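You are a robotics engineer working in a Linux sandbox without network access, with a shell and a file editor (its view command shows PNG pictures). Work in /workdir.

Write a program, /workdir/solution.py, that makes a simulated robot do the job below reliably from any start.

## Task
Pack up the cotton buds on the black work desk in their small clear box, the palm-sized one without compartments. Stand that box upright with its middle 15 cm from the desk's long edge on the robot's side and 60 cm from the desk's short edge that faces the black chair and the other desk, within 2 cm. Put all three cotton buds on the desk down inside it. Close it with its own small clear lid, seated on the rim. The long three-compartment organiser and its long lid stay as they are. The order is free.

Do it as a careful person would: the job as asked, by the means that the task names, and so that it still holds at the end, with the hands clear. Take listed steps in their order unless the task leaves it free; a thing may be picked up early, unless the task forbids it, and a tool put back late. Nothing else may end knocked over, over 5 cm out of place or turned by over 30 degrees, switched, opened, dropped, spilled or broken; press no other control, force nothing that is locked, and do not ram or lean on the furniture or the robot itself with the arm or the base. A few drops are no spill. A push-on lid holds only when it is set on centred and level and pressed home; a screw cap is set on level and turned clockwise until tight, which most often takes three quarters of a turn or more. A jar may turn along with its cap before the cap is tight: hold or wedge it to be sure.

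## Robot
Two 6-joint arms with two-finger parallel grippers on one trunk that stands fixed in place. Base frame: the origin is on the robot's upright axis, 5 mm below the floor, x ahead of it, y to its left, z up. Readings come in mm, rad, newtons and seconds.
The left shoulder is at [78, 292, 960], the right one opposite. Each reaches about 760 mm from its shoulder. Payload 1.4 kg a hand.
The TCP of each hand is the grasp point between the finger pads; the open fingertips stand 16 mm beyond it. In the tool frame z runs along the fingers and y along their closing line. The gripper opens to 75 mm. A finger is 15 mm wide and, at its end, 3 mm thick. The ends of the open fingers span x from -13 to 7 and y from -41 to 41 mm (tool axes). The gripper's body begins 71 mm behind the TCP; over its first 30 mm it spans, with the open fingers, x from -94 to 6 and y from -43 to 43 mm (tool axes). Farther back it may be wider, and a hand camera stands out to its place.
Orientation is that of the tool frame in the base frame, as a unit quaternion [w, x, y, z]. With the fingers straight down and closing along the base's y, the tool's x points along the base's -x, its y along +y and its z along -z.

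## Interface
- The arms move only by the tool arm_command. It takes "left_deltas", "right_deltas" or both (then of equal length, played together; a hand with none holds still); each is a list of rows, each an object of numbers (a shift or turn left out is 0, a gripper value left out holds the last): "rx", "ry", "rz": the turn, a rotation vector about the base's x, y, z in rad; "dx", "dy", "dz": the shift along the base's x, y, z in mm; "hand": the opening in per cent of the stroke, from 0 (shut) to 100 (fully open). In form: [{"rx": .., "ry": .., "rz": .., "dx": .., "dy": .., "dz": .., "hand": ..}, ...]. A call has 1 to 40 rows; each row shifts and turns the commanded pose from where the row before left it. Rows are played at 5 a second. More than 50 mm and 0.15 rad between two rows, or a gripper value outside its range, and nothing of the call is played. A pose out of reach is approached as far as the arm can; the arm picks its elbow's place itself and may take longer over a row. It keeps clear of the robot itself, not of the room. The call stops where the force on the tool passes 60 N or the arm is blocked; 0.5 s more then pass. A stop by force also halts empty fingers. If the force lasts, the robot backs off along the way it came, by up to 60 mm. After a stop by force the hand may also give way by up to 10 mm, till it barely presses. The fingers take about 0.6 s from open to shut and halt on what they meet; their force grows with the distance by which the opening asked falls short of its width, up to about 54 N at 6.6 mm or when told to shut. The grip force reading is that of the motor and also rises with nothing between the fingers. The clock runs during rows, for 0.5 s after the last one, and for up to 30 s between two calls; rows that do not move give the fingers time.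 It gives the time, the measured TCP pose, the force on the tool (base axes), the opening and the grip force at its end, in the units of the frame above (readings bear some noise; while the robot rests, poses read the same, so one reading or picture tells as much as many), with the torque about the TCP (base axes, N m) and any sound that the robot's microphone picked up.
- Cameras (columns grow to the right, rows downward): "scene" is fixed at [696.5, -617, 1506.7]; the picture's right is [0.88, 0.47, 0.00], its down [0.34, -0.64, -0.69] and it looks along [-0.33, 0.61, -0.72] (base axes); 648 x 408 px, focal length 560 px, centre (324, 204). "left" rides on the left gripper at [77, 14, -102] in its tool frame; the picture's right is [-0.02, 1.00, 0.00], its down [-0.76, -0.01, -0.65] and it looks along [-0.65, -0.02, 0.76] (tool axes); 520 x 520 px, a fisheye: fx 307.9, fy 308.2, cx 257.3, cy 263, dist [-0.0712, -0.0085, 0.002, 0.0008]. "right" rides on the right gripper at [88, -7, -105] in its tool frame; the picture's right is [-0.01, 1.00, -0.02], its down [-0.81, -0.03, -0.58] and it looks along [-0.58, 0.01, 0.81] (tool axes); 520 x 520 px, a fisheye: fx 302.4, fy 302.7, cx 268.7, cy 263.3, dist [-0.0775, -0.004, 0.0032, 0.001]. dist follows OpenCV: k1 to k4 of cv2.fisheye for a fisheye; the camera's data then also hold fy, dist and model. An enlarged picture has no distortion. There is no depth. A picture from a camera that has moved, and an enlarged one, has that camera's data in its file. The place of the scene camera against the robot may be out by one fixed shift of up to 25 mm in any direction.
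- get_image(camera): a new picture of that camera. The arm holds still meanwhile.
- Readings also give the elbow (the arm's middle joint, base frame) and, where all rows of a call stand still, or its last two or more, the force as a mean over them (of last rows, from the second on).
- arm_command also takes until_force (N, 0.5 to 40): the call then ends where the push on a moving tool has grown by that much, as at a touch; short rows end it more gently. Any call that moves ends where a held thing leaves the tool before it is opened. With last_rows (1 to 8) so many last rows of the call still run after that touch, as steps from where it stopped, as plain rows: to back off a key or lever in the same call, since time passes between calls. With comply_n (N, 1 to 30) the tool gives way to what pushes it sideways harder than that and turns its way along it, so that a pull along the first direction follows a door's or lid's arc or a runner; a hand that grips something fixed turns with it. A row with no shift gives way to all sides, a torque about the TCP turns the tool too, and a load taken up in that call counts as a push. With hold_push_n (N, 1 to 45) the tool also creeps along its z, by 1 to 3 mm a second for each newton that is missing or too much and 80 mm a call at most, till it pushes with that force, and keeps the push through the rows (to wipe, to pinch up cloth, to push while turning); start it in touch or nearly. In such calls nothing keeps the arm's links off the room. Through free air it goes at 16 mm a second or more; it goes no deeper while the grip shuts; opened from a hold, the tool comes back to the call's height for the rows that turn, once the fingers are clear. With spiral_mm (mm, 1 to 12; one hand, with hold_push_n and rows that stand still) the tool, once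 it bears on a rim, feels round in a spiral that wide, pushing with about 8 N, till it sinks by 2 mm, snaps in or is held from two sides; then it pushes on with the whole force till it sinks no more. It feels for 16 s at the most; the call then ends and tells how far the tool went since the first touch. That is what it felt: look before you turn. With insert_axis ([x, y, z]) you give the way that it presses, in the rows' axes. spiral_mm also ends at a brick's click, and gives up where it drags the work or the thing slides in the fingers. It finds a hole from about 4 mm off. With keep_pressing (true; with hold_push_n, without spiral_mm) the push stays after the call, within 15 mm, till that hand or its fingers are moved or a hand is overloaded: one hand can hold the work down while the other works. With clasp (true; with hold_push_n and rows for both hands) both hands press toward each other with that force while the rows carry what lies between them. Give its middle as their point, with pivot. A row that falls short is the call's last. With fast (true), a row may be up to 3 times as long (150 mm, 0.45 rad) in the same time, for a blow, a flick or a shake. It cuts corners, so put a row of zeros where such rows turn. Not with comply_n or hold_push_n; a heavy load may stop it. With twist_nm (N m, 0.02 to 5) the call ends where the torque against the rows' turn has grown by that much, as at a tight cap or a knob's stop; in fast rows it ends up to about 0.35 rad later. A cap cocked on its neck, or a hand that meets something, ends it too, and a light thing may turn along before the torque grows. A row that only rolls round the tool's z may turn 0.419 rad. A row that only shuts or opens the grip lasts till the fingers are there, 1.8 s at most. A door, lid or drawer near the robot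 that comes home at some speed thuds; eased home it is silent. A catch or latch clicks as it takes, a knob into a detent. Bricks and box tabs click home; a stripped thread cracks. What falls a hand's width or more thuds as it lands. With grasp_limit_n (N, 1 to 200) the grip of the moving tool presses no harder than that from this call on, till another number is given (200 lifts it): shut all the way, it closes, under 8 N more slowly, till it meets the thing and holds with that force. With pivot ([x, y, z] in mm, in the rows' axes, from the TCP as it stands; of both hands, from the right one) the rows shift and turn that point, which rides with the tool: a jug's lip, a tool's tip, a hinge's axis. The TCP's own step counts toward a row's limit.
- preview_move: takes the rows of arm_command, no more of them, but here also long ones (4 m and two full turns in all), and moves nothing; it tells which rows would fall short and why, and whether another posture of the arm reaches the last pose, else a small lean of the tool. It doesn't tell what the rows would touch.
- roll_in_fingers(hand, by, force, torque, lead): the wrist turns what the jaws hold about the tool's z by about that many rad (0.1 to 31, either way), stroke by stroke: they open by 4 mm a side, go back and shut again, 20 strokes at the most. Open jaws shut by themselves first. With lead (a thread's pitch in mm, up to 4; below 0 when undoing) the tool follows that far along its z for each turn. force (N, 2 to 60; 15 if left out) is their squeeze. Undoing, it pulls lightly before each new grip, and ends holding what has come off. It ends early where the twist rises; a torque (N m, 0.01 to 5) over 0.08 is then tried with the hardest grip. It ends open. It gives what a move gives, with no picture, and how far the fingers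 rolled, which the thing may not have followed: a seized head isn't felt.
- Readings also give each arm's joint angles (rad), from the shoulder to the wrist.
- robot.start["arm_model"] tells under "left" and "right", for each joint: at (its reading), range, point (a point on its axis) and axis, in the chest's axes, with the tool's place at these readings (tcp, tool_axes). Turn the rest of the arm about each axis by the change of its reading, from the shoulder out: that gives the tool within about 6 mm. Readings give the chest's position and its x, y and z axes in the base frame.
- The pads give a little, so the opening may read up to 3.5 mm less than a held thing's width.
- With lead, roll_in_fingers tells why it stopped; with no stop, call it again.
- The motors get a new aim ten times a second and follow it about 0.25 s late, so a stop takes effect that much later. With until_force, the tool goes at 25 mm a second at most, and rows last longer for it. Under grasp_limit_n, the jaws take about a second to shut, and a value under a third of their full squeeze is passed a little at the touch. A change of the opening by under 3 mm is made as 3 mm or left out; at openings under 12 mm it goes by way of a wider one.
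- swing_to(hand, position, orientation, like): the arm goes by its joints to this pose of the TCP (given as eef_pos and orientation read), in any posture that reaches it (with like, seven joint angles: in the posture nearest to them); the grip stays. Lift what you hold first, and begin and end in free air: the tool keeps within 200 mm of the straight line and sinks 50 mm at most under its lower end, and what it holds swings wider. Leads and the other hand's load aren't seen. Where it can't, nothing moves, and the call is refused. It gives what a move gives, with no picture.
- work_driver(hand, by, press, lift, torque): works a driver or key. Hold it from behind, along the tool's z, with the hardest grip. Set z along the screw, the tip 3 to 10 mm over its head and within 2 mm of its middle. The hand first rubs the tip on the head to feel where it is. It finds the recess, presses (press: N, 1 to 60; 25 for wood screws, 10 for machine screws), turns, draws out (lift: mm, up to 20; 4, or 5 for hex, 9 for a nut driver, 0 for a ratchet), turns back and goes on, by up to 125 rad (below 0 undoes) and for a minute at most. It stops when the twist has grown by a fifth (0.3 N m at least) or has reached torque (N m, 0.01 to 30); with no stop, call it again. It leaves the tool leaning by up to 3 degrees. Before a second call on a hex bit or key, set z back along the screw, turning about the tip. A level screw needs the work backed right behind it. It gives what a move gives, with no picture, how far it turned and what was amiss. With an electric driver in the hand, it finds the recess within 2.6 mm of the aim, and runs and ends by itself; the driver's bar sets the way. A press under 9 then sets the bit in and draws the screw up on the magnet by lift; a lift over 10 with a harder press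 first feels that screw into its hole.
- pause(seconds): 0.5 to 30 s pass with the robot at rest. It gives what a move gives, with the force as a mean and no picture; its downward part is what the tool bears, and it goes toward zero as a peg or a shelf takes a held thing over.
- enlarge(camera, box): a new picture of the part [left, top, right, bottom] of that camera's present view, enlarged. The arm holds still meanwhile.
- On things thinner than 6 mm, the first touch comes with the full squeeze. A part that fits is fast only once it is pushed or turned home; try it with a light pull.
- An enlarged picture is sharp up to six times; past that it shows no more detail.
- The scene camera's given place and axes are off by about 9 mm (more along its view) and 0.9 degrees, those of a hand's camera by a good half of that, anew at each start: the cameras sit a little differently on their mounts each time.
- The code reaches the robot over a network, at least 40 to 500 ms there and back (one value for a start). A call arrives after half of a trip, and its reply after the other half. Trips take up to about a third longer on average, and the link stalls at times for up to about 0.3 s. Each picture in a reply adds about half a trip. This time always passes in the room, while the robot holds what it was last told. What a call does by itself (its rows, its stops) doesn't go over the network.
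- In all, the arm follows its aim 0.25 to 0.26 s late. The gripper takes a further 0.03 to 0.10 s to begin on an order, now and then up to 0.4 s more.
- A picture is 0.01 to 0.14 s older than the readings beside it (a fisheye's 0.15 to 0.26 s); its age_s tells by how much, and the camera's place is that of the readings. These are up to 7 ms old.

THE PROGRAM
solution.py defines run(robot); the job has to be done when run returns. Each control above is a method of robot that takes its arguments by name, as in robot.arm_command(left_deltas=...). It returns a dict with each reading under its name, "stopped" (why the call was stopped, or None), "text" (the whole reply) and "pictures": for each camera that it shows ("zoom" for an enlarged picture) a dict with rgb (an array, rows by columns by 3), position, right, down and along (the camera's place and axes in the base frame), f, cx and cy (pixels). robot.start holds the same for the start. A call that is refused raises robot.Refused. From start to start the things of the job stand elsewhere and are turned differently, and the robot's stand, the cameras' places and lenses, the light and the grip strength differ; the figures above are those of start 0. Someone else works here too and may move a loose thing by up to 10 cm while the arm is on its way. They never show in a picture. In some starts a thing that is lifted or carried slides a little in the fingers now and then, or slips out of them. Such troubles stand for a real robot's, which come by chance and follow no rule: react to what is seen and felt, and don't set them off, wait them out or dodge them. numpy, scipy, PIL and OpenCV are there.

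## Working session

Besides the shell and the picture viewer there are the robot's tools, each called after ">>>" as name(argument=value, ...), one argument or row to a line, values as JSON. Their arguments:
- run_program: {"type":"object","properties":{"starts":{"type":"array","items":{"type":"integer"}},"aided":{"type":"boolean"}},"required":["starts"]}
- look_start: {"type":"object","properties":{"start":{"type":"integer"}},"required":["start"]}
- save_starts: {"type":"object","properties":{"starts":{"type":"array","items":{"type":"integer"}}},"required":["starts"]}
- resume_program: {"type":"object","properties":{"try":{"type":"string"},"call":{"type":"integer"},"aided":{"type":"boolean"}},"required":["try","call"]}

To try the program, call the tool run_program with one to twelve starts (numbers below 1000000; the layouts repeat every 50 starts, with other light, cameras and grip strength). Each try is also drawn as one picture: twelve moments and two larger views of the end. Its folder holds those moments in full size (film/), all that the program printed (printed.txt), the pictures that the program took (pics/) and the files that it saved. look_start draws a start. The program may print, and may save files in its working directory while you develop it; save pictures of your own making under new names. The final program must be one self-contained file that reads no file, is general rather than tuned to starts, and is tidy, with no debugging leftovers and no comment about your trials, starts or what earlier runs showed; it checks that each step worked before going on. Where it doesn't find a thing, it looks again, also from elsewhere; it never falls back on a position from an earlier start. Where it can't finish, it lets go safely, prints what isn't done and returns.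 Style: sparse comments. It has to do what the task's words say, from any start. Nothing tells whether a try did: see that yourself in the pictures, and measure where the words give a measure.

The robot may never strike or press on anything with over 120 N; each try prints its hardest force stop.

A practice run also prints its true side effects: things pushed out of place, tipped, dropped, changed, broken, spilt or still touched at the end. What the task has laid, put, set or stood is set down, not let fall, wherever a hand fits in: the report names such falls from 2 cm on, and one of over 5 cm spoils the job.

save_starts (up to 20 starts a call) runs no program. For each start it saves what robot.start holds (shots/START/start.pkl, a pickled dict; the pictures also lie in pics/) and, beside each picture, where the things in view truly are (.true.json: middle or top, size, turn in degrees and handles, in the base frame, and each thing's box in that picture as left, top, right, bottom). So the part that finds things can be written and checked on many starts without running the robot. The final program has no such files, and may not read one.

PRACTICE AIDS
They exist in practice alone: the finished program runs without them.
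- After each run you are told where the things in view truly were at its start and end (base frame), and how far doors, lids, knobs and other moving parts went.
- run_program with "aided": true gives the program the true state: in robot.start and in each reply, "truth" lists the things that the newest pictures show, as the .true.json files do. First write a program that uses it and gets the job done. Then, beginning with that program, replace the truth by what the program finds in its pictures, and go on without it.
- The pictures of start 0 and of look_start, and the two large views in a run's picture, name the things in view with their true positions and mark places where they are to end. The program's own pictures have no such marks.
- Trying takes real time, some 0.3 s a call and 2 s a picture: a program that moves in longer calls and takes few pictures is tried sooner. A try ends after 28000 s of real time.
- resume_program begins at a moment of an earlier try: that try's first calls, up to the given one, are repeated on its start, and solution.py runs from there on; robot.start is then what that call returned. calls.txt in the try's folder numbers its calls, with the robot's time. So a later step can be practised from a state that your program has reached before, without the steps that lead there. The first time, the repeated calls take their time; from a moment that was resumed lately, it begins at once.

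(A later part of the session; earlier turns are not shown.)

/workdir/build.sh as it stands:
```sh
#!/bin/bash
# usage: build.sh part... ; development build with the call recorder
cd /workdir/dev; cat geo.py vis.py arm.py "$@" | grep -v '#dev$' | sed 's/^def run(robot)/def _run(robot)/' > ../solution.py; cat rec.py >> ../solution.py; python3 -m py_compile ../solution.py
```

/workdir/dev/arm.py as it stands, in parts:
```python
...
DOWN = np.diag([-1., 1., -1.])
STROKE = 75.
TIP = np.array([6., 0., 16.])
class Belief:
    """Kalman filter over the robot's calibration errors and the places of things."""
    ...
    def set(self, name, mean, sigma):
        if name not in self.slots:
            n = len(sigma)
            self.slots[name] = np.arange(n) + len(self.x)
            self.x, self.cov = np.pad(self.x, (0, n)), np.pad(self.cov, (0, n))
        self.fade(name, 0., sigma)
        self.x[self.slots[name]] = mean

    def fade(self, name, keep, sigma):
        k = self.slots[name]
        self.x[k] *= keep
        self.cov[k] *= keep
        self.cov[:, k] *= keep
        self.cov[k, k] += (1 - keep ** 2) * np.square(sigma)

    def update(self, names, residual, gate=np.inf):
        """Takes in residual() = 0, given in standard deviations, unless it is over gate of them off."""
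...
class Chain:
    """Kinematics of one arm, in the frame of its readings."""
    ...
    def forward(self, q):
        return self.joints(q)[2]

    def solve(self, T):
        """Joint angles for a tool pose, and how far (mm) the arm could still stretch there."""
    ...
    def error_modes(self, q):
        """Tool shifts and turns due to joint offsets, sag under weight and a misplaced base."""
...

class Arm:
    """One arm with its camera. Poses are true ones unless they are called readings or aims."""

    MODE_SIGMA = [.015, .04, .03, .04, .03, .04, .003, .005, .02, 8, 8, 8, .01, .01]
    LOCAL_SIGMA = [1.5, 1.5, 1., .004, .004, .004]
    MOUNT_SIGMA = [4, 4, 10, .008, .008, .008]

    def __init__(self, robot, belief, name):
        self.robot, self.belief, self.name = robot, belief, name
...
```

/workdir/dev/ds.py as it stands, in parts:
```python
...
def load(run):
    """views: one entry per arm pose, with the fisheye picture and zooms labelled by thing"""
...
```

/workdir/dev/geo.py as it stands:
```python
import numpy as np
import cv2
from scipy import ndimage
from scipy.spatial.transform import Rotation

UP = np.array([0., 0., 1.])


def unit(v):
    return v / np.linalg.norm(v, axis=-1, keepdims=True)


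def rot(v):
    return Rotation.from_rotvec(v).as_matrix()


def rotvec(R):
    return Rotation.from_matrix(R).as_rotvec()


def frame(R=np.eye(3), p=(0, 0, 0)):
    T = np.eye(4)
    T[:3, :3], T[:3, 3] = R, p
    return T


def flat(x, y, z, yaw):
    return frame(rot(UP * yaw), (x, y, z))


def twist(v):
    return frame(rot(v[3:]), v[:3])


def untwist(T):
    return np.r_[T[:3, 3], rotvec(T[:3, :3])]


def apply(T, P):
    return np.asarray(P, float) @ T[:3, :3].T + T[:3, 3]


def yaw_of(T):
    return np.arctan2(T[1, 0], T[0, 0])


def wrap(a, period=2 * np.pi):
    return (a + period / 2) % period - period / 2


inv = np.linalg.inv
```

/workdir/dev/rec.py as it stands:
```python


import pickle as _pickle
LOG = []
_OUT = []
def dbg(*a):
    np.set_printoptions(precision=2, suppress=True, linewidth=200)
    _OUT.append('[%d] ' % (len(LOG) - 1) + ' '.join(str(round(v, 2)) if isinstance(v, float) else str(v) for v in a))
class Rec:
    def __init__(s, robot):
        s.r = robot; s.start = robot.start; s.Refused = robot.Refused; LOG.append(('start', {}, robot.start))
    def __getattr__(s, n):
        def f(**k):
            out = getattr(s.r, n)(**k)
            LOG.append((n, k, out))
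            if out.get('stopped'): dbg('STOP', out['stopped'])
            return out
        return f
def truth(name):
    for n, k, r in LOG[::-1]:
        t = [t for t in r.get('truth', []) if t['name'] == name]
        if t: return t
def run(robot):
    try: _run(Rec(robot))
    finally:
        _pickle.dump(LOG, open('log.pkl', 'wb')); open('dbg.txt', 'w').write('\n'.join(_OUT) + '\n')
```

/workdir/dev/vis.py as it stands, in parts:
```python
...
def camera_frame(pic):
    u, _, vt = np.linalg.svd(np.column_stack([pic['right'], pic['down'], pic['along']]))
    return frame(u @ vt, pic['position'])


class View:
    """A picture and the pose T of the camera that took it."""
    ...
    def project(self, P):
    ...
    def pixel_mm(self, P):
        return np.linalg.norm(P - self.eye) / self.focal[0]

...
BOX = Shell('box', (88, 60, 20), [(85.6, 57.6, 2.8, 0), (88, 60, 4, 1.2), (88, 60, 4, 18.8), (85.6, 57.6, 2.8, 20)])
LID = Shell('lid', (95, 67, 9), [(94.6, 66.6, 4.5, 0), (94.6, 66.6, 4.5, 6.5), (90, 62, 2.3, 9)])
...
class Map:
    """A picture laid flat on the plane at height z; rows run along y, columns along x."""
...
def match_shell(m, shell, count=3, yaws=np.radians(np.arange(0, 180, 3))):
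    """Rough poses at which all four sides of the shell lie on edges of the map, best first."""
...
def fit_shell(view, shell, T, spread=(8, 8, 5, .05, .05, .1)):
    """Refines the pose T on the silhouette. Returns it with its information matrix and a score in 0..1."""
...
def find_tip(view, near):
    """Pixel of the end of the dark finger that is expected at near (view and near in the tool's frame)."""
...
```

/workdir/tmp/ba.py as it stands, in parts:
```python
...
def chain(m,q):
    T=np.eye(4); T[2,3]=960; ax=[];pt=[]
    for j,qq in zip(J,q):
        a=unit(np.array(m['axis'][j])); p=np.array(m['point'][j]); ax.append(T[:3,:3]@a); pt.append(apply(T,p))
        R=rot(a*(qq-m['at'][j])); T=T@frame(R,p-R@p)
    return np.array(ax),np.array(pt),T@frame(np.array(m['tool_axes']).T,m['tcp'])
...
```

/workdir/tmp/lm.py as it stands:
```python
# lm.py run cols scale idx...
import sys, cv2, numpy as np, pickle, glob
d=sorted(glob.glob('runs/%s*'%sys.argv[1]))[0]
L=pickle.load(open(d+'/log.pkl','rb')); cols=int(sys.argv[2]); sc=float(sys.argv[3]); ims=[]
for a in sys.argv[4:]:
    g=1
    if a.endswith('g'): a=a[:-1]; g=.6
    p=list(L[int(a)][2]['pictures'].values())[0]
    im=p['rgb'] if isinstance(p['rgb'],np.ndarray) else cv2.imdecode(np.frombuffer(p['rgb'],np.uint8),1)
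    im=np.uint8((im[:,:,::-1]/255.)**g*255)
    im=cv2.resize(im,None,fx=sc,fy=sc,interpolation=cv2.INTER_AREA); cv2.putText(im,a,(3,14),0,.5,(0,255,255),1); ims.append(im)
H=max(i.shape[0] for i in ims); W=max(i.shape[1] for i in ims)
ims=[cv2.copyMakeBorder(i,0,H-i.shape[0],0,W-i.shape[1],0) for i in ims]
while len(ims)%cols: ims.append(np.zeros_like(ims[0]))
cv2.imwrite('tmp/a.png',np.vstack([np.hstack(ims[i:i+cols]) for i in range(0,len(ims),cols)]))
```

```bash
cd /workdir && grep -n "def zoom" -A14 dev/base.py; python3 - <<'E'
import pickle,numpy as np
L=pickle.load(open('runs/006_start0/log.pkl','rb'))
n=0
for nm,k,r in L:
    if nm=='enlarge' and n<8:
        z=r['pictures']['zoom']; print(k,z['rgb'].shape,round(z['f']),z['cx'],z['cy']); n+=1
print(L[0][2]['arm_model']['left']['range'])
print([ (k,type(v).__name__) for k,v in L[1][2].items()])
print(L[1][2]['text'][:900])
E
python3 - <<'E'
import json,glob,numpy as np
for s in range(30):
    f=glob.glob(f'/workdir/shots/{s}/pics/*scene*.true.json')[0]; T=json.load(open(f))['things']
    d=[t for t in T if t['name']=='work desk']
    if not d: print(s,'no desk'); continue
    d=d[0]; a=np.radians(d['yaw']+90); R=np.array([[np.cos(a),-np.sin(a)],[np.sin(a),np.cos(a)]])
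    g=np.array(d['top'][:2])+R@[-206,-6.5]
    r=lambda c:int(np.hypot(c[0]-60,300-abs(c[1])))
    o=f"{s:2d} goal {g[0]:.0f},{g[1]:.0f} r{r(g)} |"
    for n in('cotton bud box','cotton bud box lid','cotton bud'):
        for t in T:
            if t['name']==n: o+=f" {t['centre'][0]:.0f},{t['centre'][1]:.0f},{t['yaw']%180:.0f}° r{r(t['centre'])}"+(' T' if t['tilt'] else '')+';'
        o+=' |'
    print(o)
E
```

```text
64:    def zoom(s,cam,c,P,rad):
65-        uv=proj(c,P)[0]; h=rad*c['f']/np.linalg.norm(np.array(P)-c['position']); H,W=c['rgb'].shape[:2]
66-        b=[max(0,uv[0]-h),max(0,uv[1]-h),min(W,uv[0]+h),min(H,uv[1]+h)]
67-        if b[2]-b[0]<10 or b[3]-b[1]<10: return None
68-        return s.rb.enlarge(camera=cam,box=[int(v) for v in b])['pictures']['zoom']
69-def run(robot):
70-    d=Dev(robot)
71-    try: main(d)
72-    finally: pickle.dump(LOG,open('log.pkl','wb'))
{'camera': 'right', 'box': [163, 159, 398, 394]} (520, 520, 3) 569 229.4 226.1
{'camera': 'right', 'box': [155, 233, 247, 325]} (520, 520, 3) 1549 631.0 171.3
{'camera': 'right', 'box': [314, 230, 403, 319]} (520, 520, 3) 1524 -231.1 196.2
{'camera': 'right', 'box': [163, 159, 398, 394]} (520, 520, 3) 569 229.4 226.1
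{'camera': 'right', 'box': [234, 230, 328, 324]} (520, 520, 3) 1624 190.5 182.6
{'camera': 'left', 'box': [102, 110, 352, 360]} (520, 520, 3) 515 333.9 328.5
{'camera': 'left', 'box': [100, 191, 193, 284]} (520, 520, 3) 1377 813.2 392.7
{'camera': 'left', 'box': [263, 185, 362, 284]} (520, 520, 3) 1491 -28.0 410.3
[[-2.58309, 3.01942], [-1.53589, 2.05949], [0.0, 0.0], [0.03491, 3.05433], [-1.53589, 1.53589], [0.03491, 3.10669], [-2.05949, 2.05949]]
[('stopped', 'NoneType'), ('text', 'str'), ('t', 'float'), ('left_eef_pos', 'list'), ('left_orientation', 'list'), ('left_contact_force', 'list'), ('left_mean force', 'list'), ('left_wrist_torque', 'list'), ('left_grip_width', 'float'), ('left_gripper_force', 'float'), ('left_joint angles', 'list'), ('left_elbow', 'list'), ('right_eef_pos', 'list'), ('right_orientation', 'list'), ('right_contact_force', 'list'), ('right_mean force', 'list'), ('right_wrist_torque', 'list'), ('right_grip_width', 'float'), ('right_gripper_force', 'float'), ('right_joint angles', 'list'), ('right_elbow', 'list'), ("right joints allow a turn about the tool's z of", 'list'), ('chest position', 'list'), ('chest axes', 'list'), ('truth', 'list'), ('pictures', 'dict')]
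t: 3.4
left_eef_pos: [275.8, 187.3, 1015.0]
left_orientation: [-0.002, -0.001, 1.0, -0.003]
left_contact_force: [0.8, -0.3, -0.4]
left_mean force: [-0.05, -0.38, 0.03]
left_wrist_torque: [0.01, 0.0, 0.01]
left_grip_width: 74.9
left_gripper_force: 0.0
left_joint angles: [0.405, 0.049, 0.0, 1.637, 1.456, 1.564, 0.407]
left_elbow: [89.7, 286.9, 1224.1]
right_eef_pos: [479.7, -330.3, 1100.1]
right_orientation: [0.52, -0.004, 0.854, 0.0]
right_contact_force: [1.9, -1.4, 2.9]
right_mean force: [2.72, -0.88, 3.02]
right_wrist_torque: [-0.02, 0.07, 0.06]
right_grip_width: 74.9
right_gripper_force: 0.0
right_joint angles: [-0.105, -0.161, 0.0, 1.855, 0.356, 1.475, -0.054]
right_elbow: [38.0, -298.0, 1221.0]
right joints allow a turn about the tool's z of: [2.094, -1.92]
chest position: [-0.2, 0.0, 959.8]
chest axes: [[1.0, 0.0, 0.0], [0.0, 1.0, 0.0], [0.0, 0.0, 1.0]]
 0 goal 526,122 r498 | 475,-127,4° r449; | 588,-124,124° r556; | 407,264,3° r348; 415,-27,103° r447; 514,349,104° r456; |
 1 goal 446,44 r463 | 401,-124,177° r383; | 582,-150,29° r543; | 428,196,41° r382; 357,-3,64° r420; 586,70,91° r574; |
 2 goal 504,-5 r532 | 471,-126,178° r446; | 674,-108,54° r643; | 387,225,122° r335; 397,28,155° r433; 637,214,31° r583; |
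 3 goal 477,78 r472 | 480,-187,9° r434; | 659,-92,73° r634; | 376,126,128° r360; 468,-70,62° r468; 546,321,103° r486; |
 4 goal 476,21 r501 | 416,-318,179° r356; | 589,-108,150° r562; | 376,94,142° r377; 397,-155,99° r366; 591,96,161° r568; |
 5 goal 459,51 r470 | 387,-257,179° r329; | 603,-135,61° r567; | 527,183,90° r481; 400,-117,46° r386; 407,248,63° r350; |
 6 goal 449,-19 r480 | 380,-306,173° r320; | 478,-186,114° r433; | 448,74,108° r449; 338,-112,149° r335; 540,10,112° r560; |
 7 goal 464,-16 r493 | 370,-222,172° r319; | 519,-185,98° r473; | 486,151,148° r451; 394,-155,0° r364; 455,208,176° r405; |
 8 goal 500,40 r511 | 441,-249,0° r384; | 670,-28,76° r667; | 407,234,177° r353; 435,-169,49° r397; 684,153,99° r641; |
 9 goal 447,113 r429 | 376,-143,179° r352; | 616,-107,23° r588; | 318,172,101° r288; 338,47,167° r375; 386,288,106° r326; |
10 goal 527,-41 r534 | 434,-250,176° r377; | 602,-188,15° r553; | 589,37,147° r590; 493,-169,88° r452; 636,151,149° r594; |
11 goal 510,85 r498 | 520,-109,176° r498; | 632,102,156° r605; | 403,184,33° r362; 418,4,28° r464; 473,293,95° r413; |
12 goal 444,49 r458 | 336,-239,3° r282; | 538,-183,141° r492; | 342,238,9° r288; 339,61,43° r367; 421,217,132° r370; |
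13 goal 454,64 r459 | 376,-102,0° r372; | 521,-116,148° r496; | 460,134,172° r433; 363,76,98° r376; 529,320,26° r469; |
14 goal 530,32 r540 | 402,-243,0° r346; | 676,-178,63° r627; | 602,231,131° r546; 432,-44,15° r451; 568,172,170° r523; |
15 goal 441,128 r417 | 457,-186,7° r413; | 533,9,26° r555; | 426,228,124° r373; 307,52,101° r350; 634,253,102° r575; |
16 goal 492,124 r466 | 462,-169,179° r422; | 524,-73,94° r516; | 402,329,38° r343; 376,91,105° r378; 608,137,154° r571; |
17 goal 435,113 r418 | 405,-206,1° r357; | 589,38,153° r590; | 408,309,66° r348; 353,-100,104° r354; 559,142,171° r523; |
18 goal 503,130 r474 | 422,20,8° r457; | 485,-90,141° r474; | 408,299,129° r348; 375,103,116° r371; 541,387,0° r488; |
19 goal 490,38 r503 | 441,-55,6° r452; | 596,-133,129° r561; | 363,189,48° r322; 369,2,165° r429; 580,159,77° r538; |
20 goal 484,8 r514 | 382,-318,174° r322; | 586,-252,125° r528; | 402,227,4° r349; 395,-194,176° r351; 477,161,74° r439; |
21 goal 493,38 r505 | 442,-271,175° r383; | 631,31,27° r631; | 409,229,145° r356; 368,-177,62° r331; 576,229,117° r520; |
22 goal 514,50 r518 | 439,-20,176° r471; | 596,-145,66° r557; | 573,230,45° r517; 509,-61,90° r508; 465,264,101° r406; |
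23 goal 505,110 r484 | 506,-165,9° r465; | 640,-64,15° r626; | 494,344,88° r436; 487,-61,91° r489; 591,332,36° r531; |
24 goal 507,45 r514 | 410,-224,174° r358; | 581,-101,51° r557; | 435,33,104° r460; 408,-44,137° r432; 656,44,113° r648; |
25 goal 522,129 r492 | 502,-128,1° r474; | 704,41,129° r694; | 378,333,89° r319; 430,154,67° r397; 645,189,137° r595; |
26 goal 528,120 r501 | 455,-115,7° r436; | 626,28,65° r627; | 412,125,131° r393; 424,27,70° r455; 651,297,116° r591; |
27 goal 525,101 r505 | 520,-187,11° r473; | 582,-16,163° r594; | 464,349,126° r406; 386,57,88° r406; 676,253,48° r617; |
28 goal 513,26 r529 | 525,-59,2° r523; | 689,-65,97° r671; | 463,207,115° r413; 420,58,157° r433; 644,277,60° r584; |
29 goal 456,84 r450 | 389,-180,7° r350; | 572,-117,170° r543; | 433,275,69° r373; 331,59,146° r362; 598,291,172° r538; |
```

```bash
cd /workdir && python3 - <<'E'
s=open('dev/arm.py').read()
head=s[:s.index('class Arm:')]
new='''class Camera:
    """A camera whose true pose, eye(), depends on the belief's states."""

    def __init__(self, robot, belief, name):
        self.robot, self.belief, self.name = robot, belief, name
        self.lens = robot.start['pictures'][name]

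    def look(self, points=None, margin=0., eye=None):
        """The whole picture, or an enlarged one of the points (None if they are out of sight)."""
        eye = self.eye() if eye is None else eye
        if points is None:
            return View(self.robot.get_image(camera=self.name)['pictures'][self.name], eye)
        whole = View(self.lens, eye)
        uv, pad = whole.project(points), margin / whole.pixel_mm(np.mean(points, axis=0))
        box = np.clip([uv.min(axis=0) - pad, uv.max(axis=0) + pad], 0, whole.grey.shape[::-1]).astype(int)
        if np.min(box[1] - box[0]) < 12:
            return None
        return View(self.robot.enlarge(camera=self.name, box=box.ravel().tolist())['pictures']['zoom'], eye)


class Scene(Camera):
    def __init__(self, robot, belief):
        super().__init__(robot, belief, 'scene')
        self.given, self.states = camera_frame(self.lens), ['scene']
        belief.set('scene', 0., [15, 15, 20, .015, .015, .015])

    def eye(self):
        return self.given @ twist(self.belief['scene'])


def shifted(T, shift, turn=(0, 0, 0)):
    return frame(rot(turn) @ T[:3, :3], T[:3, 3] + shift)


def difference(A, B):
    return np.r_[A[:3, 3] - B[:3, 3], rotvec(A[:3, :3] @ B[:3, :3].T)]


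def straight(start, end, step=25.):
    d = difference(end, start)
    n = int(max(np.linalg.norm(d[:3]) / step, np.linalg.norm(d[3:]) / 0.12)) + 1
    return [shifted(start, d[:3] * k / n, d[3:] * k / n) for k in range(1, n + 1)]


class Arm(Camera):
    """One arm with its camera. Poses are true ones unless they are called readings or aims."""

    MODE_SIGMA = [.015, .04, .03, .04, .03, .04, .003, .005, .02, 8, 8, 8, .01, .01]
    LOCAL_SIGMA = [1.5, 1.5, 1., .004, .004, .004]
    MOUNT_SIGMA = [4, 4, 10, .008, .008, .008]
    LEAD = np.array([.03, 0, 0, 0, .04, .04])

    def __init__(self, robot, belief, name):
        super().__init__(robot, belief, name)
        self.chain = Chain(robot.start['arm_model'][name], robot.start['chest position'])
        self.side = self.chain.side
        self.states = [name + ' ' + s for s in ('modes', 'local', 'mount')]
        for state, sigma in zip(self.states, (self.MODE_SIGMA, self.LOCAL_SIGMA, self.MOUNT_SIGMA)):
            belief.set(state, 0., sigma)
        self.note(robot.start)
        self.aim, self.seen_at = self.reading, self.q
        self.mount = inv(self.reading) @ camera_frame(self.lens)
        for x, y in ((380, 300), (380, 0), (480, 200)):
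            modes = self.chain.error_modes(self.chain.solve(frame(DOWN, (x, self.side * y, 800)))[0])
            belief.update(self.states[:1], lambda: modes[:3] @ belief[self.states[0]] / (8, 8, 4))

    def note(self, reply):
        w, x, y, z = reply[self.name + '_orientation']
        self.reading = frame(Rotation.from_quat([x, y, z, w]).as_matrix(), reply[self.name + '_eef_pos'])
        self.q = self.chain.solve(self.reading)[0]
        self.modes = self.chain.error_modes(self.q)
        self.width = reply[self.name + '_grip_width']
        self.force = np.array(reply[self.name + '_contact_force'])

    def corrected(self, reading, modes):
        e = modes @ self.belief[self.states[0]] + self.belief[self.states[1]]
        return shifted(reading, e[:3], e[3:])

    def as_read(self, T):
        reading = T
        for _ in range(3):
            modes = self.chain.error_modes(self.chain.solve(reading)[0])
            reading = T @ inv(self.corrected(reading, modes)) @ reading
        return reading

    @property
    def pose(self):
        return self.corrected(self.reading, self.modes)

    @property
    def eye_mount(self):
        return self.mount @ twist(self.belief[self.states[2]])

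    def eye(self):
        return self.pose @ self.eye_mount

    def look(self, *args, **kwargs):
        # What the error model leaves over holds only near the posture in which it was seen.
        moved = np.linalg.norm((self.q - self.seen_at) / (1, 1, 1, 1, 1, 2))
        self.belief.fade(self.states[1], np.exp(-moved / 1.5), self.LOCAL_SIGMA)
        self.seen_at = self.q
        return super().look(*args, **kwargs)

    def play(self, aims, opening=None, **options):
        for i in range(0, len(aims), 40):
            rows = []
            for T in aims[i:i + 40]:
                step = difference(T, self.aim)
                rows.append(dict(zip(('dx', 'dy', 'dz', 'rx', 'ry', 'rz'), step.tolist())))
                self.aim = shifted(self.aim, step[:3], step[3:])
            if opening is not None:
                rows[0]['hand'] = float(100 * opening / STROKE)
            reply = self.robot.arm_command(**{self.name + '_deltas': rows}, **options)
            self.note(reply)
            if reply['stopped']:
                self.aim = self.reading
                return False
        return True

    def grip(self, opening, force=200):
        return self.play([self.aim] * 4, opening, grasp_limit_n=force)

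    def shift(self, by, step=10., **options):
        way = straight(self.aim, shifted(self.aim, by), step)
        return self.play(way + way[-1:], **options)

    def curved(self, start, end, step=35.):
        """Way by the joints, at heights that run evenly from start to end."""
        a, b = self.chain.solve(start)[0], self.chain.solve(end)[0]
        n = int(max(np.linalg.norm(end[:3, 3] - start[:3, 3]) / step, np.abs(b - a).max() / 0.13)) + 1
        while True:
            way = [self.chain.forward(a + (b - a) * k / n) for k in range(1, n)] + [end.copy()]
            for k, T in enumerate(way, 1):
                T[2, 3] = start[2, 3] + (end[2, 3] - start[2, 3]) * k / n
            steps = np.array([difference(B, A) for A, B in zip([start] + way, way)])
            if np.all(np.linalg.norm(steps.reshape(-1, 2, 3), axis=2) < (1.2 * step, 0.14)):
                return way
            n += 1 + n // 5

    def go(self, T, level, opening=None, within=None, step=35.):
        """Goes to T, travelling no lower than level. Every joint arrives from the same side each time,
        so that friction and play repeat; with within (mm), the arrival is repeated till it is that close."""
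        goal, offset = self.as_read(T), np.zeros(6)
        level += goal[2, 3] - T[2, 3]
        for _ in range(6 if within else 1):
            aim = shifted(goal, offset[:3], offset[3:])
            above = shifted(aim, UP * max(14, level - aim[2, 3]))
            lead = self.chain.forward(self.chain.solve(above)[0] + self.LEAD)
            risen = shifted(self.aim, UP * max(0, level - self.aim[2, 3]))
            way = straight(self.aim, risen, step) + self.curved(risen, lead, step) + [lead]
            way += straight(lead, above, 8) + [above] + straight(above, shifted(aim, UP * 8), step)
            if not self.play(way + straight(way[-1], aim, 3) + [aim], opening):
                return False
            error = difference(goal, self.reading)
            dbg('go', error[:3], np.degrees(error[3:]))
            if not within or np.linalg.norm(error * (1, 1, .3, 20, 20, 40)) < within:
                break
            offset += error
        return True

    def calibrate(self):
        """Finds where the camera sits on its bracket, from the fingertips that it sees."""
        seen = 0
        for opening, sides in ((STROKE, (-1, 1)), (0, (0,))):
            self.grip(opening)
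            for side in sides:
                tip = TIP + (0, side * (self.width / 2 + 1), 0)
                view = self.look([tip - 8 * UP], 22, self.eye_mount)
                pixel = find_tip(view, tip)

                def residual():
                    view.T = self.eye_mount
                    return (view.project(tip) - pixel) * view.pixel_mm(tip) / 0.25
                seen += pixel is not None and self.belief.update(self.states[2:], residual, 4.5)
                dbg('tip', self.belief.misfit, self.belief[self.states[2]])
        return seen == 3
'''
open('dev/arm.py','w').write(head+new)
E
cat > dev/world.py <<'E'
from arm import *  #dev


class World:
    """What is known about the desk and the things on it."""

    def __init__(self, robot):
        self.belief = Belief()
        self.belief.set('desk', 750., [15])
        self.arms = [Arm(robot, self.belief, name) for name in ('left', 'right')]
        self.scene = Scene(robot, self.belief)

    @property
    def desk(self):
        return self.belief['desk'][0]

    def place(self, shell):
        x, y, yaw = self.belief[shell.name]
        return flat(x, y, self.desk, yaw)

    def assume(self, shell, T, doubt=30.):
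        self.belief.set(shell.name, (*T[:2, 3], yaw_of(T)), (doubt, doubt, doubt / 60))

    def take_in(self, camera, shell, view, T, info, gate=6.):
        """Corrects the belief with the pose T that was fitted in the view."""
        floor = np.diag(np.square([.25, .25, .4, .005, .005, .003]))
        root = np.linalg.cholesky(inv(inv(info + 1e-6 * np.eye(6)) + floor)).T
        back = inv(T) @ view.T
        return self.belief.update(camera.states + [shell.name, 'desk'],
                                  lambda: root @ untwist(back @ inv(camera.eye()) @ self.place(shell)), gate)

    def sight(self, camera, shell, reach=15.):
        """Looks for the shell within reach (mm) of its believed place and corrects the belief."""
        T = self.place(shell)
        view = camera.look(apply(T, shell.points), reach + 6)
        if view is None:
            return False
        m = Map(view, self.desk, T[:2, 3] - 65 - reach, T[:2, 3] + 65 + reach, 2.)
        yaws = yaw_of(T) + np.radians(np.arange(-90, 90, 3) if reach > 20 else np.arange(-12, 13, 3))
        fits = [fit_shell(view, shell, S) for _, S in match_shell(m, shell, 2, yaws)]
        S, info, score = max(fits, key=lambda f: f[2], default=(T, None, 0))
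        if score < 0.6:
            dbg('no sight', shell.name, score)
            return False
        if not self.take_in(camera, shell, view, S, info):
            dbg('moved', self.belief.misfit)
            self.assume(shell, S)
            return self.take_in(camera, shell, view, S, info)
        dbg('sight', shell.name, score, 'misfit', self.belief.misfit, self.belief[shell.name] * (1, 1, 57.3), self.desk)
        return True


def over(T, height, pitch=0., along=0.):
    """Tool pose with the fingertips that high over the thing at T, closing across it, leaning toward its x."""
    R = T[:3, :3] @ rot((0, -pitch, 0)) @ DOWN
    return frame(R, apply(T, (along, 0, height)) - R @ TIP * (1, 1, 1) + R[:, 0] * TIP[0] * (pitch == 0))
E
cat > dev/e5.py <<'E'
def tpose(name, k=0):
    t = truth(name)[k]
    return flat(*t['centre'][:2], t['foot_top_z'][0], np.radians(t['yaw']))
def show(*names):
    for n in names:
        for t in truth(n): dbg('TRUE', n, t['centre'], t['yaw'], t['tilt'], t['foot_top_z'])
def bearing(arm, P): return np.arctan2(*(P[:2] - arm.chain.base)[::-1])
def facing(arm, T):
    b = bearing(arm, T[:3, 3]); return flat(*T[:3, 3], b + wrap(yaw_of(T) - b, np.pi))
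def run(robot):
    w = World(robot); L, R = w.arms
    for a in (R,):
        a.go(frame(rot([0, -1.1, 0]) @ DOWN, (480, a.side * 330, 1100)), 950)
        dbg(a.calibrate())
    L.go(frame(DOWN, (250, 450, 1000)), 950)
    w.assume(BOX, tpose('cotton bud box')); w.assume(LID, tpose('cotton bud box lid'))
    B = facing(R, w.place(BOX))
    for yaw, h in ((0, 200), (0, 90), (1.2, 110), (-1.0, 110), (0, 70)):
        R.go(over(B @ flat(0, 0, 0, yaw), h), 850, 75)
        w.sight(R, BOX, 30 if h > 150 else 15)
        if h > 150: w.sight(R, LID, 30)
    show('cotton bud box', 'cotton bud box lid')
    # drag the lid
    Ld = w.place(LID); b = bearing(R, Ld[:3, 3]); C = flat(*Ld[:3, 3], b)
    R.go(over(C, 70, .5), 830, 75); w.sight(R, LID)
    R.go(over(C, 9 + 10, .5), 820, 20, within=2)
    for k in range(8):
        R.shift(-2 * UP, 2); dbg('down', R.aim[2, 3], R.reading[2, 3], R.pose[2, 3], R.force)
    for k in range(4):
        R.shift(np.array([-10., -25, 0]), 8); dbg('drag', R.aim[:3, 3], R.reading[:3, 3], R.force)
        R.look(); show('cotton bud box lid')
    R.shift(40 * UP)
    w.assume(LID, tpose('cotton bud box lid'))
    C = facing(R, w.place(LID))
    R.go(over(C, 150, .2), 850, 75); w.sight(R, LID, 30)
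    C = facing(R, w.place(LID))
    R.go(over(C, 70, .2), 820, 75); w.sight(R, LID)
    show('cotton bud box', 'cotton bud box lid')
    C = facing(R, w.place(LID))
    R.go(over(C, 16, .2), 780, 75, within=1)
    for k in range(8):
        R.shift(-2 * UP, 2); dbg('down', R.aim[2, 3], R.reading[:3, 3], R.pose[2, 3], R.force)
    R.look()
    R.grip(0, 10); dbg('width', R.width)
    G = inv(R.pose) @ C
    R.look(apply(C, LID.points), 15); show('cotton bud box lid')
    R.shift(35 * UP); dbg('width', R.width)
    R.look(apply(R.pose @ G, LID.points), 15); show('cotton bud box lid')
    B = facing(R, w.place(BOX))
    for h, back in ((60, 50), (60, 0), (28, 0)):
        R.go(B @ flat(back, 0, h, 0) @ inv(G), 800, within=.8 if h < 30 else None)
        R.look(); R.look(np.vstack([apply(R.pose @ G, LID.points), apply(B, BOX.points)]), 10); show('cotton bud box', 'cotton bud box lid')
    for k in range(9):
        R.shift(-2 * UP, 2); dbg('down', R.aim[2, 3], R.reading[:3, 3], (R.pose @ G)[2, 3] - w.desk, R.force)
    R.look(apply(B, BOX.points), 20); show('cotton bud box', 'cotton bud box lid')
    R.grip(75); R.shift(70 * UP); R.look(apply(B, BOX.points), 20); show('cotton bud box', 'cotton bud box lid')
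    w.scene.look(apply(B, BOX.points), 40)
E
sed -i 's/geo.py vis.py arm.py/geo.py vis.py arm.py world.py/' build.sh && ./build.sh e5.py && echo ok
```

```text
ok
```

>>> run_program(
  starts=[1],
  aided=true,
)

```text
start 1: the program ran to its end; ended at 127 s after 83 calls; force stops 0; side effects: none; picture: runs/008_start1/film.png
truly, at the start (base frame, mm): cotton bud box middle [401.0, -124.0, 768.0], turned -3.0 degrees; work desk top [652.0, 47.0, 758.0], turned -91.0 degrees; cotton bud middle [428.0, 196.0, 760.0], turned -139.0 degrees; cotton bud middle [357.0, -3.0, 760.0], turned 64.0 degrees; cotton bud middle [586.0, 70.0, 760.0], turned 91.0 degrees; cotton bud box lid middle [582.0, -150.0, 763.0], turned 29.0 degrees; nail sticker sheet middle [658.0, -317.0, 759.0], its own corners [[635.0, -363.0, 758.0], [696.0, -352.0, 758.0], [681.0, -271.0, 758.0], [620.0, -283.0, 758.0]], 100% lying open; practice tile middle [559.0, 397.0, 763.0], turned -18.0 degrees
truly, at the end (base frame, mm): cotton bud box middle [400.0, -124.0, 768.0], turned -2.0 degrees; work desk top [652.0, 47.0, 758.0], turned -91.0 degrees; cotton bud middle [428.0, 196.0, 760.0], turned -139.0 degrees; cotton bud middle [357.0, -3.0, 760.0], turned 64.0 degrees; cotton bud middle [586.0, 70.0, 760.0], turned 91.0 degrees; cotton bud box lid middle [400.0, -124.0, 780.0], turned -2.0 degrees; nail sticker sheet middle [658.0, -317.0, 759.0], its own corners [[635.0, -363.0, 758.0], [696.0, -352.0, 758.0], [681.0, -271.0, 758.0], [620.0, -283.0, 758.0]], 100% lying open; silver stud pouch middle [737.0, -105.0, 761.0]; pink bead pouch middle [731.0, -30.0, 761.0]; empty film wrapper middle [757.0, -164.0, 761.0], its own corners [[719.0, -150.0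, 763.0], [719.0, -172.0, 758.0], [794.0, -178.0, 763.0], [796.0, -156.0, 759.0]], 87% lying open; black bead pouch middle [747.0, -255.0, 765.0]; practice tile middle [559.0, 397.0, 763.0], turned -18.0 degrees; sixty second key middle [616.0, 502.0, 848.0], slid to -0.0 (shut 0.0, open 2.0); pearl bead pouch middle [789.0, -228.0, 761.0]; thirty second key middle [617.0, 586.0, 848.0], slid to -0.0 (shut 0.0, open 2.0); gold stud pouch middle [778.0, -344.0, 762.0]
truly, parts that move: sixty second key slides from 0 (shut) to 2 (open) mm: -0 at the start, -0 to -0 on the way, -0 at the end; thirty second key slides from 0 (shut) to 2 (open) mm: -0 at the start, -0 to -0 on the way, -0 at the end
```

```bash
cd /workdir && cat runs/008_start1/dbg.txt | cut -c1-150
```

```text
[1] go [-0.4 -0.9  1.6] [-0.22 -0.76  0.14]
[3] tip 1.33 [-3.58  3.33 -3.88 -0.   -0.   -0.  ]
[4] tip 1.02 [ -1.57   4.21 -11.82  -0.    -0.     0.  ]
[6] tip 0.66 [ -1.52   4.19 -11.83  -0.    -0.     0.  ]
[6] True
[7] go [-0.4 -0.3 -1. ] [-0.11 -0.23  0.  ]
[8] go [ 0.5 -0.4  1.8] [ 0.34 -0.01  0.21]
[9] sight box 0.79 misfit 0.79 [ 404.14 -119.34   -4.46] 755.47
[10] sight lid 0.79 misfit 1.35 [ 581.25 -153.84   27.6 ] 755.2
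[11] go [-1.13 -1.59 -4.19] [ 0.07  0.98 -0.05]
[12] sight box 0.84 misfit 0.24 [ 401.01 -122.05   -4.3 ] 755.16
[13] go [ 0.02 -1.21 -0.83] [0.21 0.45 0.21]
[14] sight box 0.79 misfit 1.04 [ 400.27 -122.49   -3.27] 755.16
[15] go [-0.47 -0.49 -1.06] [0.34 0.35 0.25]
[16] sight box 0.84 misfit 1.08 [ 400.31 -122.97   -2.92] 755.08
[17] go [-1.36 -2.05 -5.81] [-0.23  0.78  0.04]
[18] sight box 0.84 misfit 0.96 [ 400.03 -122.59   -2.62] 755.12
[18] TRUE cotton bud box [401.0, -124.0, 768.0] -3.0 0 [758.0, 778.0]
[18] TRUE cotton bud box lid [582.0, -150.0, 763.0] 29.0 0 [758.0, 767.0]
[19] go [-0.21 -1.31 -6.66] [0.03 0.68 0.1 ]
[20] sight lid 0.77 misfit 1.28 [ 581.14 -149.29   29.16] 755.51
[21] go [-1.67 -1.81 -8.34] [-0.1   0.57 -0.  ]
[22] go [ 0.63 -0.01  0.76] [-0.07 -0.15  0.21]
[23] down 785.82 794.2 789.09 [0.3 0.2 1.7]
[24] down 783.82 792.0 786.88 [-1.4 -0.4  1.4]
[25] down 781.82 791.2 786.07 [0.  0.9 1.1]
[26] down 779.82 788.7 783.57 [1.3 0.6 2. ]
[27] down 777.82 788.5 783.33 [1.6 0.9 2.1]
[28] down 775.82 788.3 783.12 [-1.5  0.3  3.1]
[29] down 773.82 788.3 783.06 [-0.1 -0.7  2. ]
[30] down 771.82 788.1 782.81 [-1.1  0.2  3.1]
[31] drag [ 570.87 -175.21  771.82] [ 586.9 -161.6  788.9] [3.4 1.6 4.6]
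[32] TRUE cotton bud box lid [586.0, -161.0, 763.0] 30.0 0 [758.0, 767.0]
[33] drag [ 560.87 -200.21  771.82] [ 578.7 -187.1  788.2] [5.1 1.7 2.4]
[34] TRUE cotton bud box lid [579.0, -185.0, 763.0] 29.0 0 [758.0, 767.0]
[35] drag [ 550.87 -225.21  771.82] [ 569.6 -213.5  788. ] [4.  2.6 4.3]
[36] TRUE cotton bud box lid [570.0, -209.0, 763.0] 29.0 0 [758.0, 767.0]
[37] drag [ 540.87 -250.21  771.82] [ 559.7 -239.4  788.2] [3.4 1.7 3.3]
[38] TRUE cotton bud box lid [561.0, -233.0, 763.0] 29.0 0 [758.0, 767.0]
[40] go [ -4.79  -9.05 -18.67] [0.52 3.14 0.43]
[41] sight lid 0.7 misfit 2.04 [ 559.03 -236.29   27.99] 756.8
[42] go [  4.45  -6.37 -11.36] [ 1.   -0.11  0.51]
[43] sight lid 0.7 misfit 3.3 [ 552.88 -236.06   28.  ] 757.6
[43] TRUE cotton bud box [401.0, -124.0, 768.0] -3.0 0 [758.0, 778.0]
[43] TRUE cotton bud box lid [554.0, -236.0, 763.0] 28.0 0 [758.0, 767.0]
[44] go [  4.4   -6.68 -12.05] [1.01 0.1  0.66]
[45] go [-3.5   0.82 -8.85] [-0.2   1.03 -0.06]
[46] go [ 0.1  -0.88 -0.55] [ 0.07 -0.11 -0.04]
[47] down 769.55 [ 555.2 -233.8  788.8] 786.84 [-2.6 -0.1  1.6]
[48] down 767.55 [ 555.3 -234.1  786.7] 784.71 [-0.5  1.1  1.9]
[49] down 765.55 [ 555.4 -233.9  785.9] 783.89 [-2.5 -0.3  1.9]
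[50] down 763.55 [ 555.4 -234.1  783.1] 781.06 [-3.1 -0.2  1.2]
[51] down 761.55 [ 555.9 -234.3  782.1] 780.02 [-0.2  1.4  0.7]
[52] down 759.55 [ 555.3 -233.9  779.2] 777.1 [-0.9  1.6  2.5]
[53] down 757.55 [ 555.7 -234.   777.6] 775.47 [-1.1  0.4  0.8]
[54] down 755.55 [ 556.3 -233.9  776.5] 774.34 [-0.5  0.7  1.5]
[56] width 66.8
[57] TRUE cotton bud box lid [553.0, -235.0, 763.0] 28.0 0 [758.0, 767.0]
[58] width 66.8
[59] TRUE cotton bud box lid [545.0, -236.0, 777.0] 28.0 2 [771.0, 784.0]
[60] go [  3.86  -5.83 -14.03] [ 1.08 -0.03  0.58]
[62] TRUE cotton bud box [401.0, -124.0, 768.0] -3.0 0 [758.0, 778.0]
[62] TRUE cotton bud box lid [446.0, -119.0, 834.0] -3.0 1 [829.0, 840.0]
[63] go [  2.61  -7.03 -17.19] [0.62 0.32 0.4 ]
[65] TRUE cotton bud box [401.0, -124.0, 768.0] -3.0 0 [758.0, 778.0]
[65] TRUE cotton bud box lid [397.0, -116.0, 837.0] -3.0 1 [832.0, 842.0]
[66] go [  2.48  -6.78 -17.66] [0.67 0.57 0.4 ]
[67] go [-0.22 -0.48  0.74] [ 0.22 -0.11  0.11]
[69] TRUE cotton bud box [401.0, -124.0, 768.0] -3.0 0 [758.0, 778.0]
[69] TRUE cotton bud box lid [400.0, -123.0, 789.0] -2.0 0 [784.0, 793.0]
[70] down 783.37 [ 403.8 -119.1  800.9] 25.84 [-1.   0.1  2.2]
[71] down 781.37 [ 403.1 -119.1  798.5] 23.38 [0.7 0.  2.5]
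[72] down 779.37 [ 403.4 -119.1  796.8] 21.63 [-1.1 -0.2  1.7]
[73] down 777.37 [ 404.2 -118.8  796.5] 21.3 [-0.4  0.8  2.4]
[74] down 775.37 [ 404.1 -118.6  796.4] 21.2 [0.7 1.2 3.9]
[75] down 773.37 [ 404.2 -118.6  796.3] 21.09 [1.2 0.6 4.6]
[76] down 771.37 [ 404.2 -118.6  796.1] 20.89 [0.6 0.8 5.7]
[77] down 769.37 [ 404.2 -118.6  796. ] 20.78 [-0.6  0.1  6.6]
[78] down 767.37 [ 403.9 -118.7  796. ] 20.79 [-0.5 -0.3  8.8]
[79] TRUE cotton bud box [401.0, -124.0, 768.0] -3.0 0 [758.0, 778.0]
[79] TRUE cotton bud box lid [401.0, -122.0, 783.0] -2.0 0 [778.0, 787.0]
[82] TRUE cotton bud box [400.0, -124.0, 768.0] -2.0 0 [758.0, 778.0]
[82] TRUE cotton bud box lid [400.0, -124.0, 780.0] -2.0 4 [773.0, 788.0]
```

```bash
cd /workdir && python3 tmp/lm.py 008 4 .72 55 57 59 61 62 64 65 68 69 79 82 83; python3 - <<'E'
import pickle
L=pickle.load(open('/workdir/runs/008_start1/log.pkl','rb'))
for i in range(19,47):
    n,k,r=L[i]
    if n=='arm_command':
        ex=[l for l in r['text'].split('\n') if not l.startswith(('t:','left_','right_','chest','right joints','truth','left joints'))]
        if ex: print(i,ex)
E
```

```text
40 ['right hand out of reach, approached as far as the arm can: row 16 (row 16: joint 4 at its end (1 is at the shoulder); short by 6.0 mm and 0.017 rad)']
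```

View /workdir/tmp/a.png

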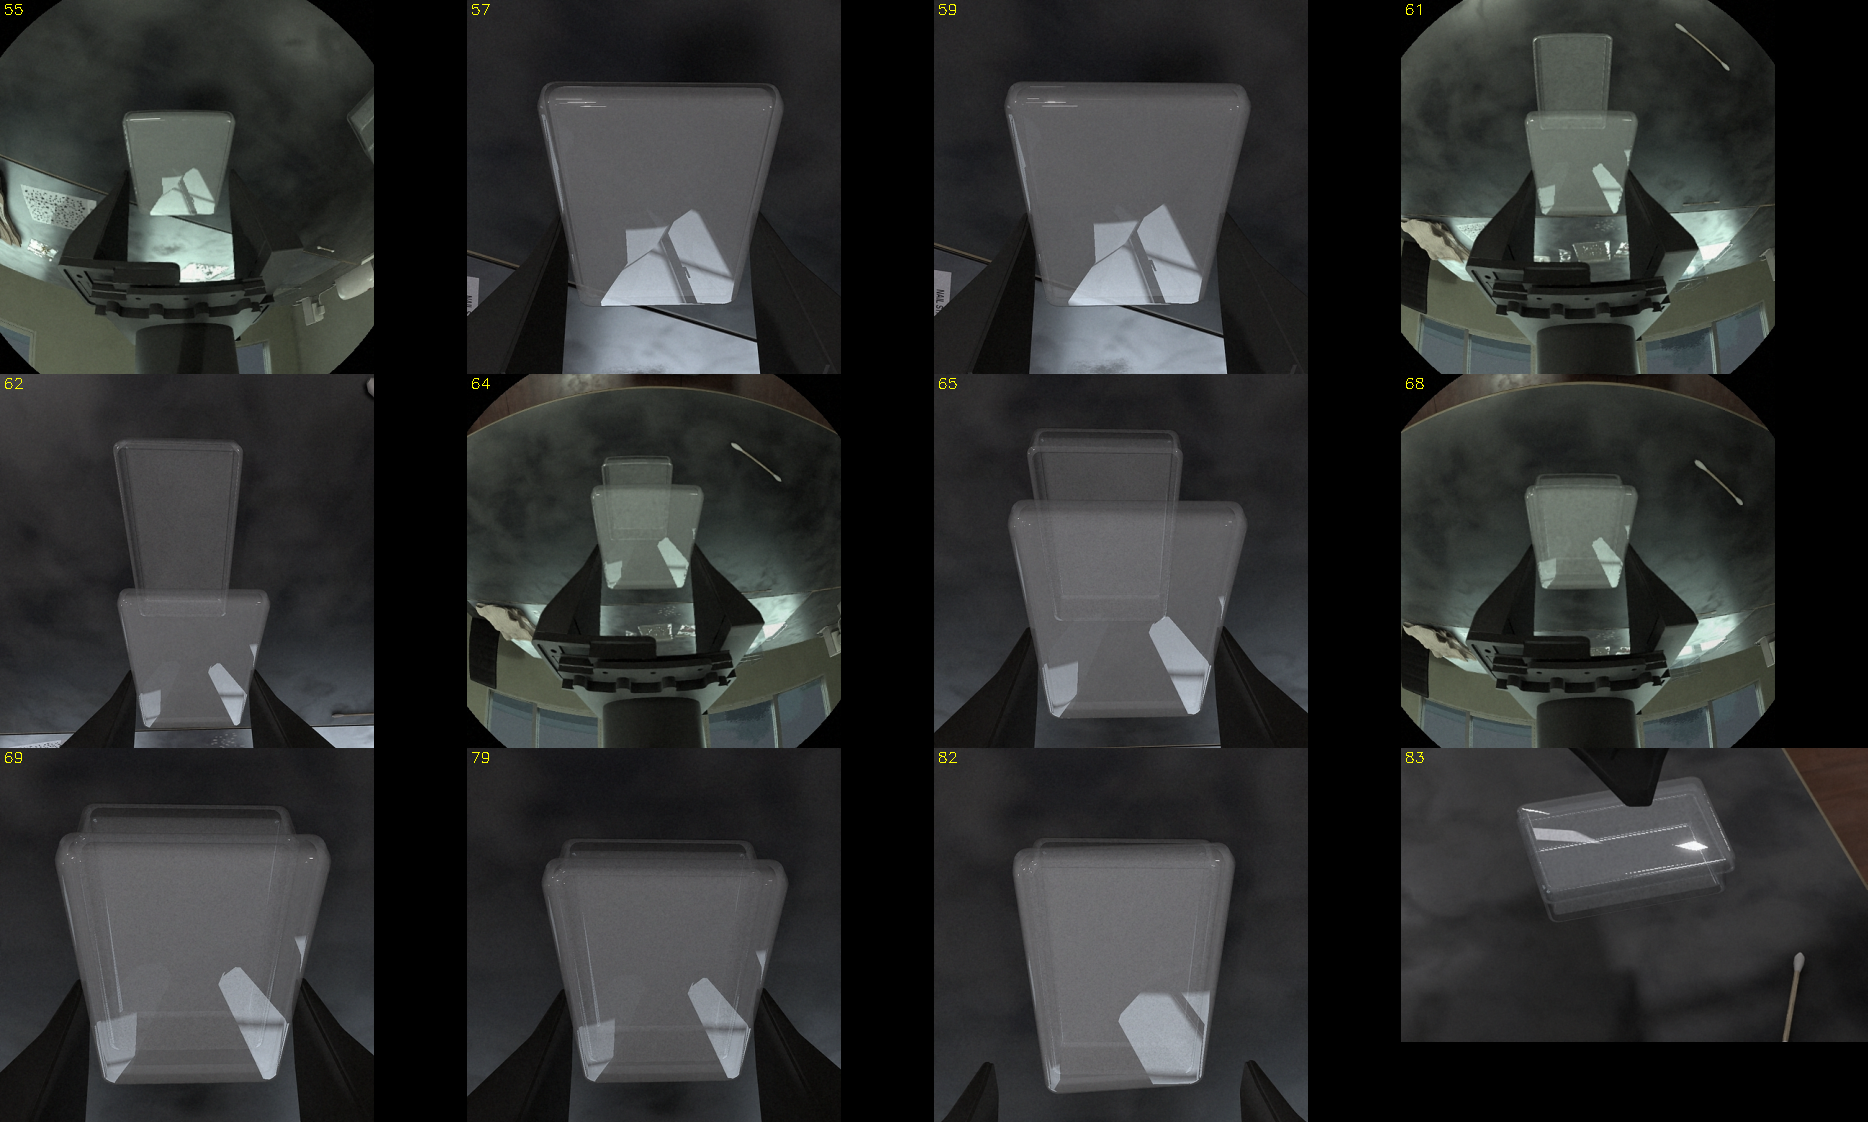

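```bash
cd /workdir && python3 - <<'E'
import pickle,cv2,numpy as np
L=pickle.load(open('/workdir/runs/008_start1/log.pkl','rb'))
def im(i,x0,y0,x1,y1,s):
    a=L[i][2]['pictures']['zoom']['rgb'][y0:y1,x0:x1,::-1].astype(float)
    a=np.clip((a-20)*2.2,0,255).astype(np.uint8)
    return cv2.resize(a,None,fx=s,fy=s,interpolation=cv2.INTER_CUBIC)
cv2.imwrite('tmp/a.png',np.vstack([im(57,80,100,460,200,4),im(79,80,110,460,230,4)]))
E
```

```text
(no output)
```

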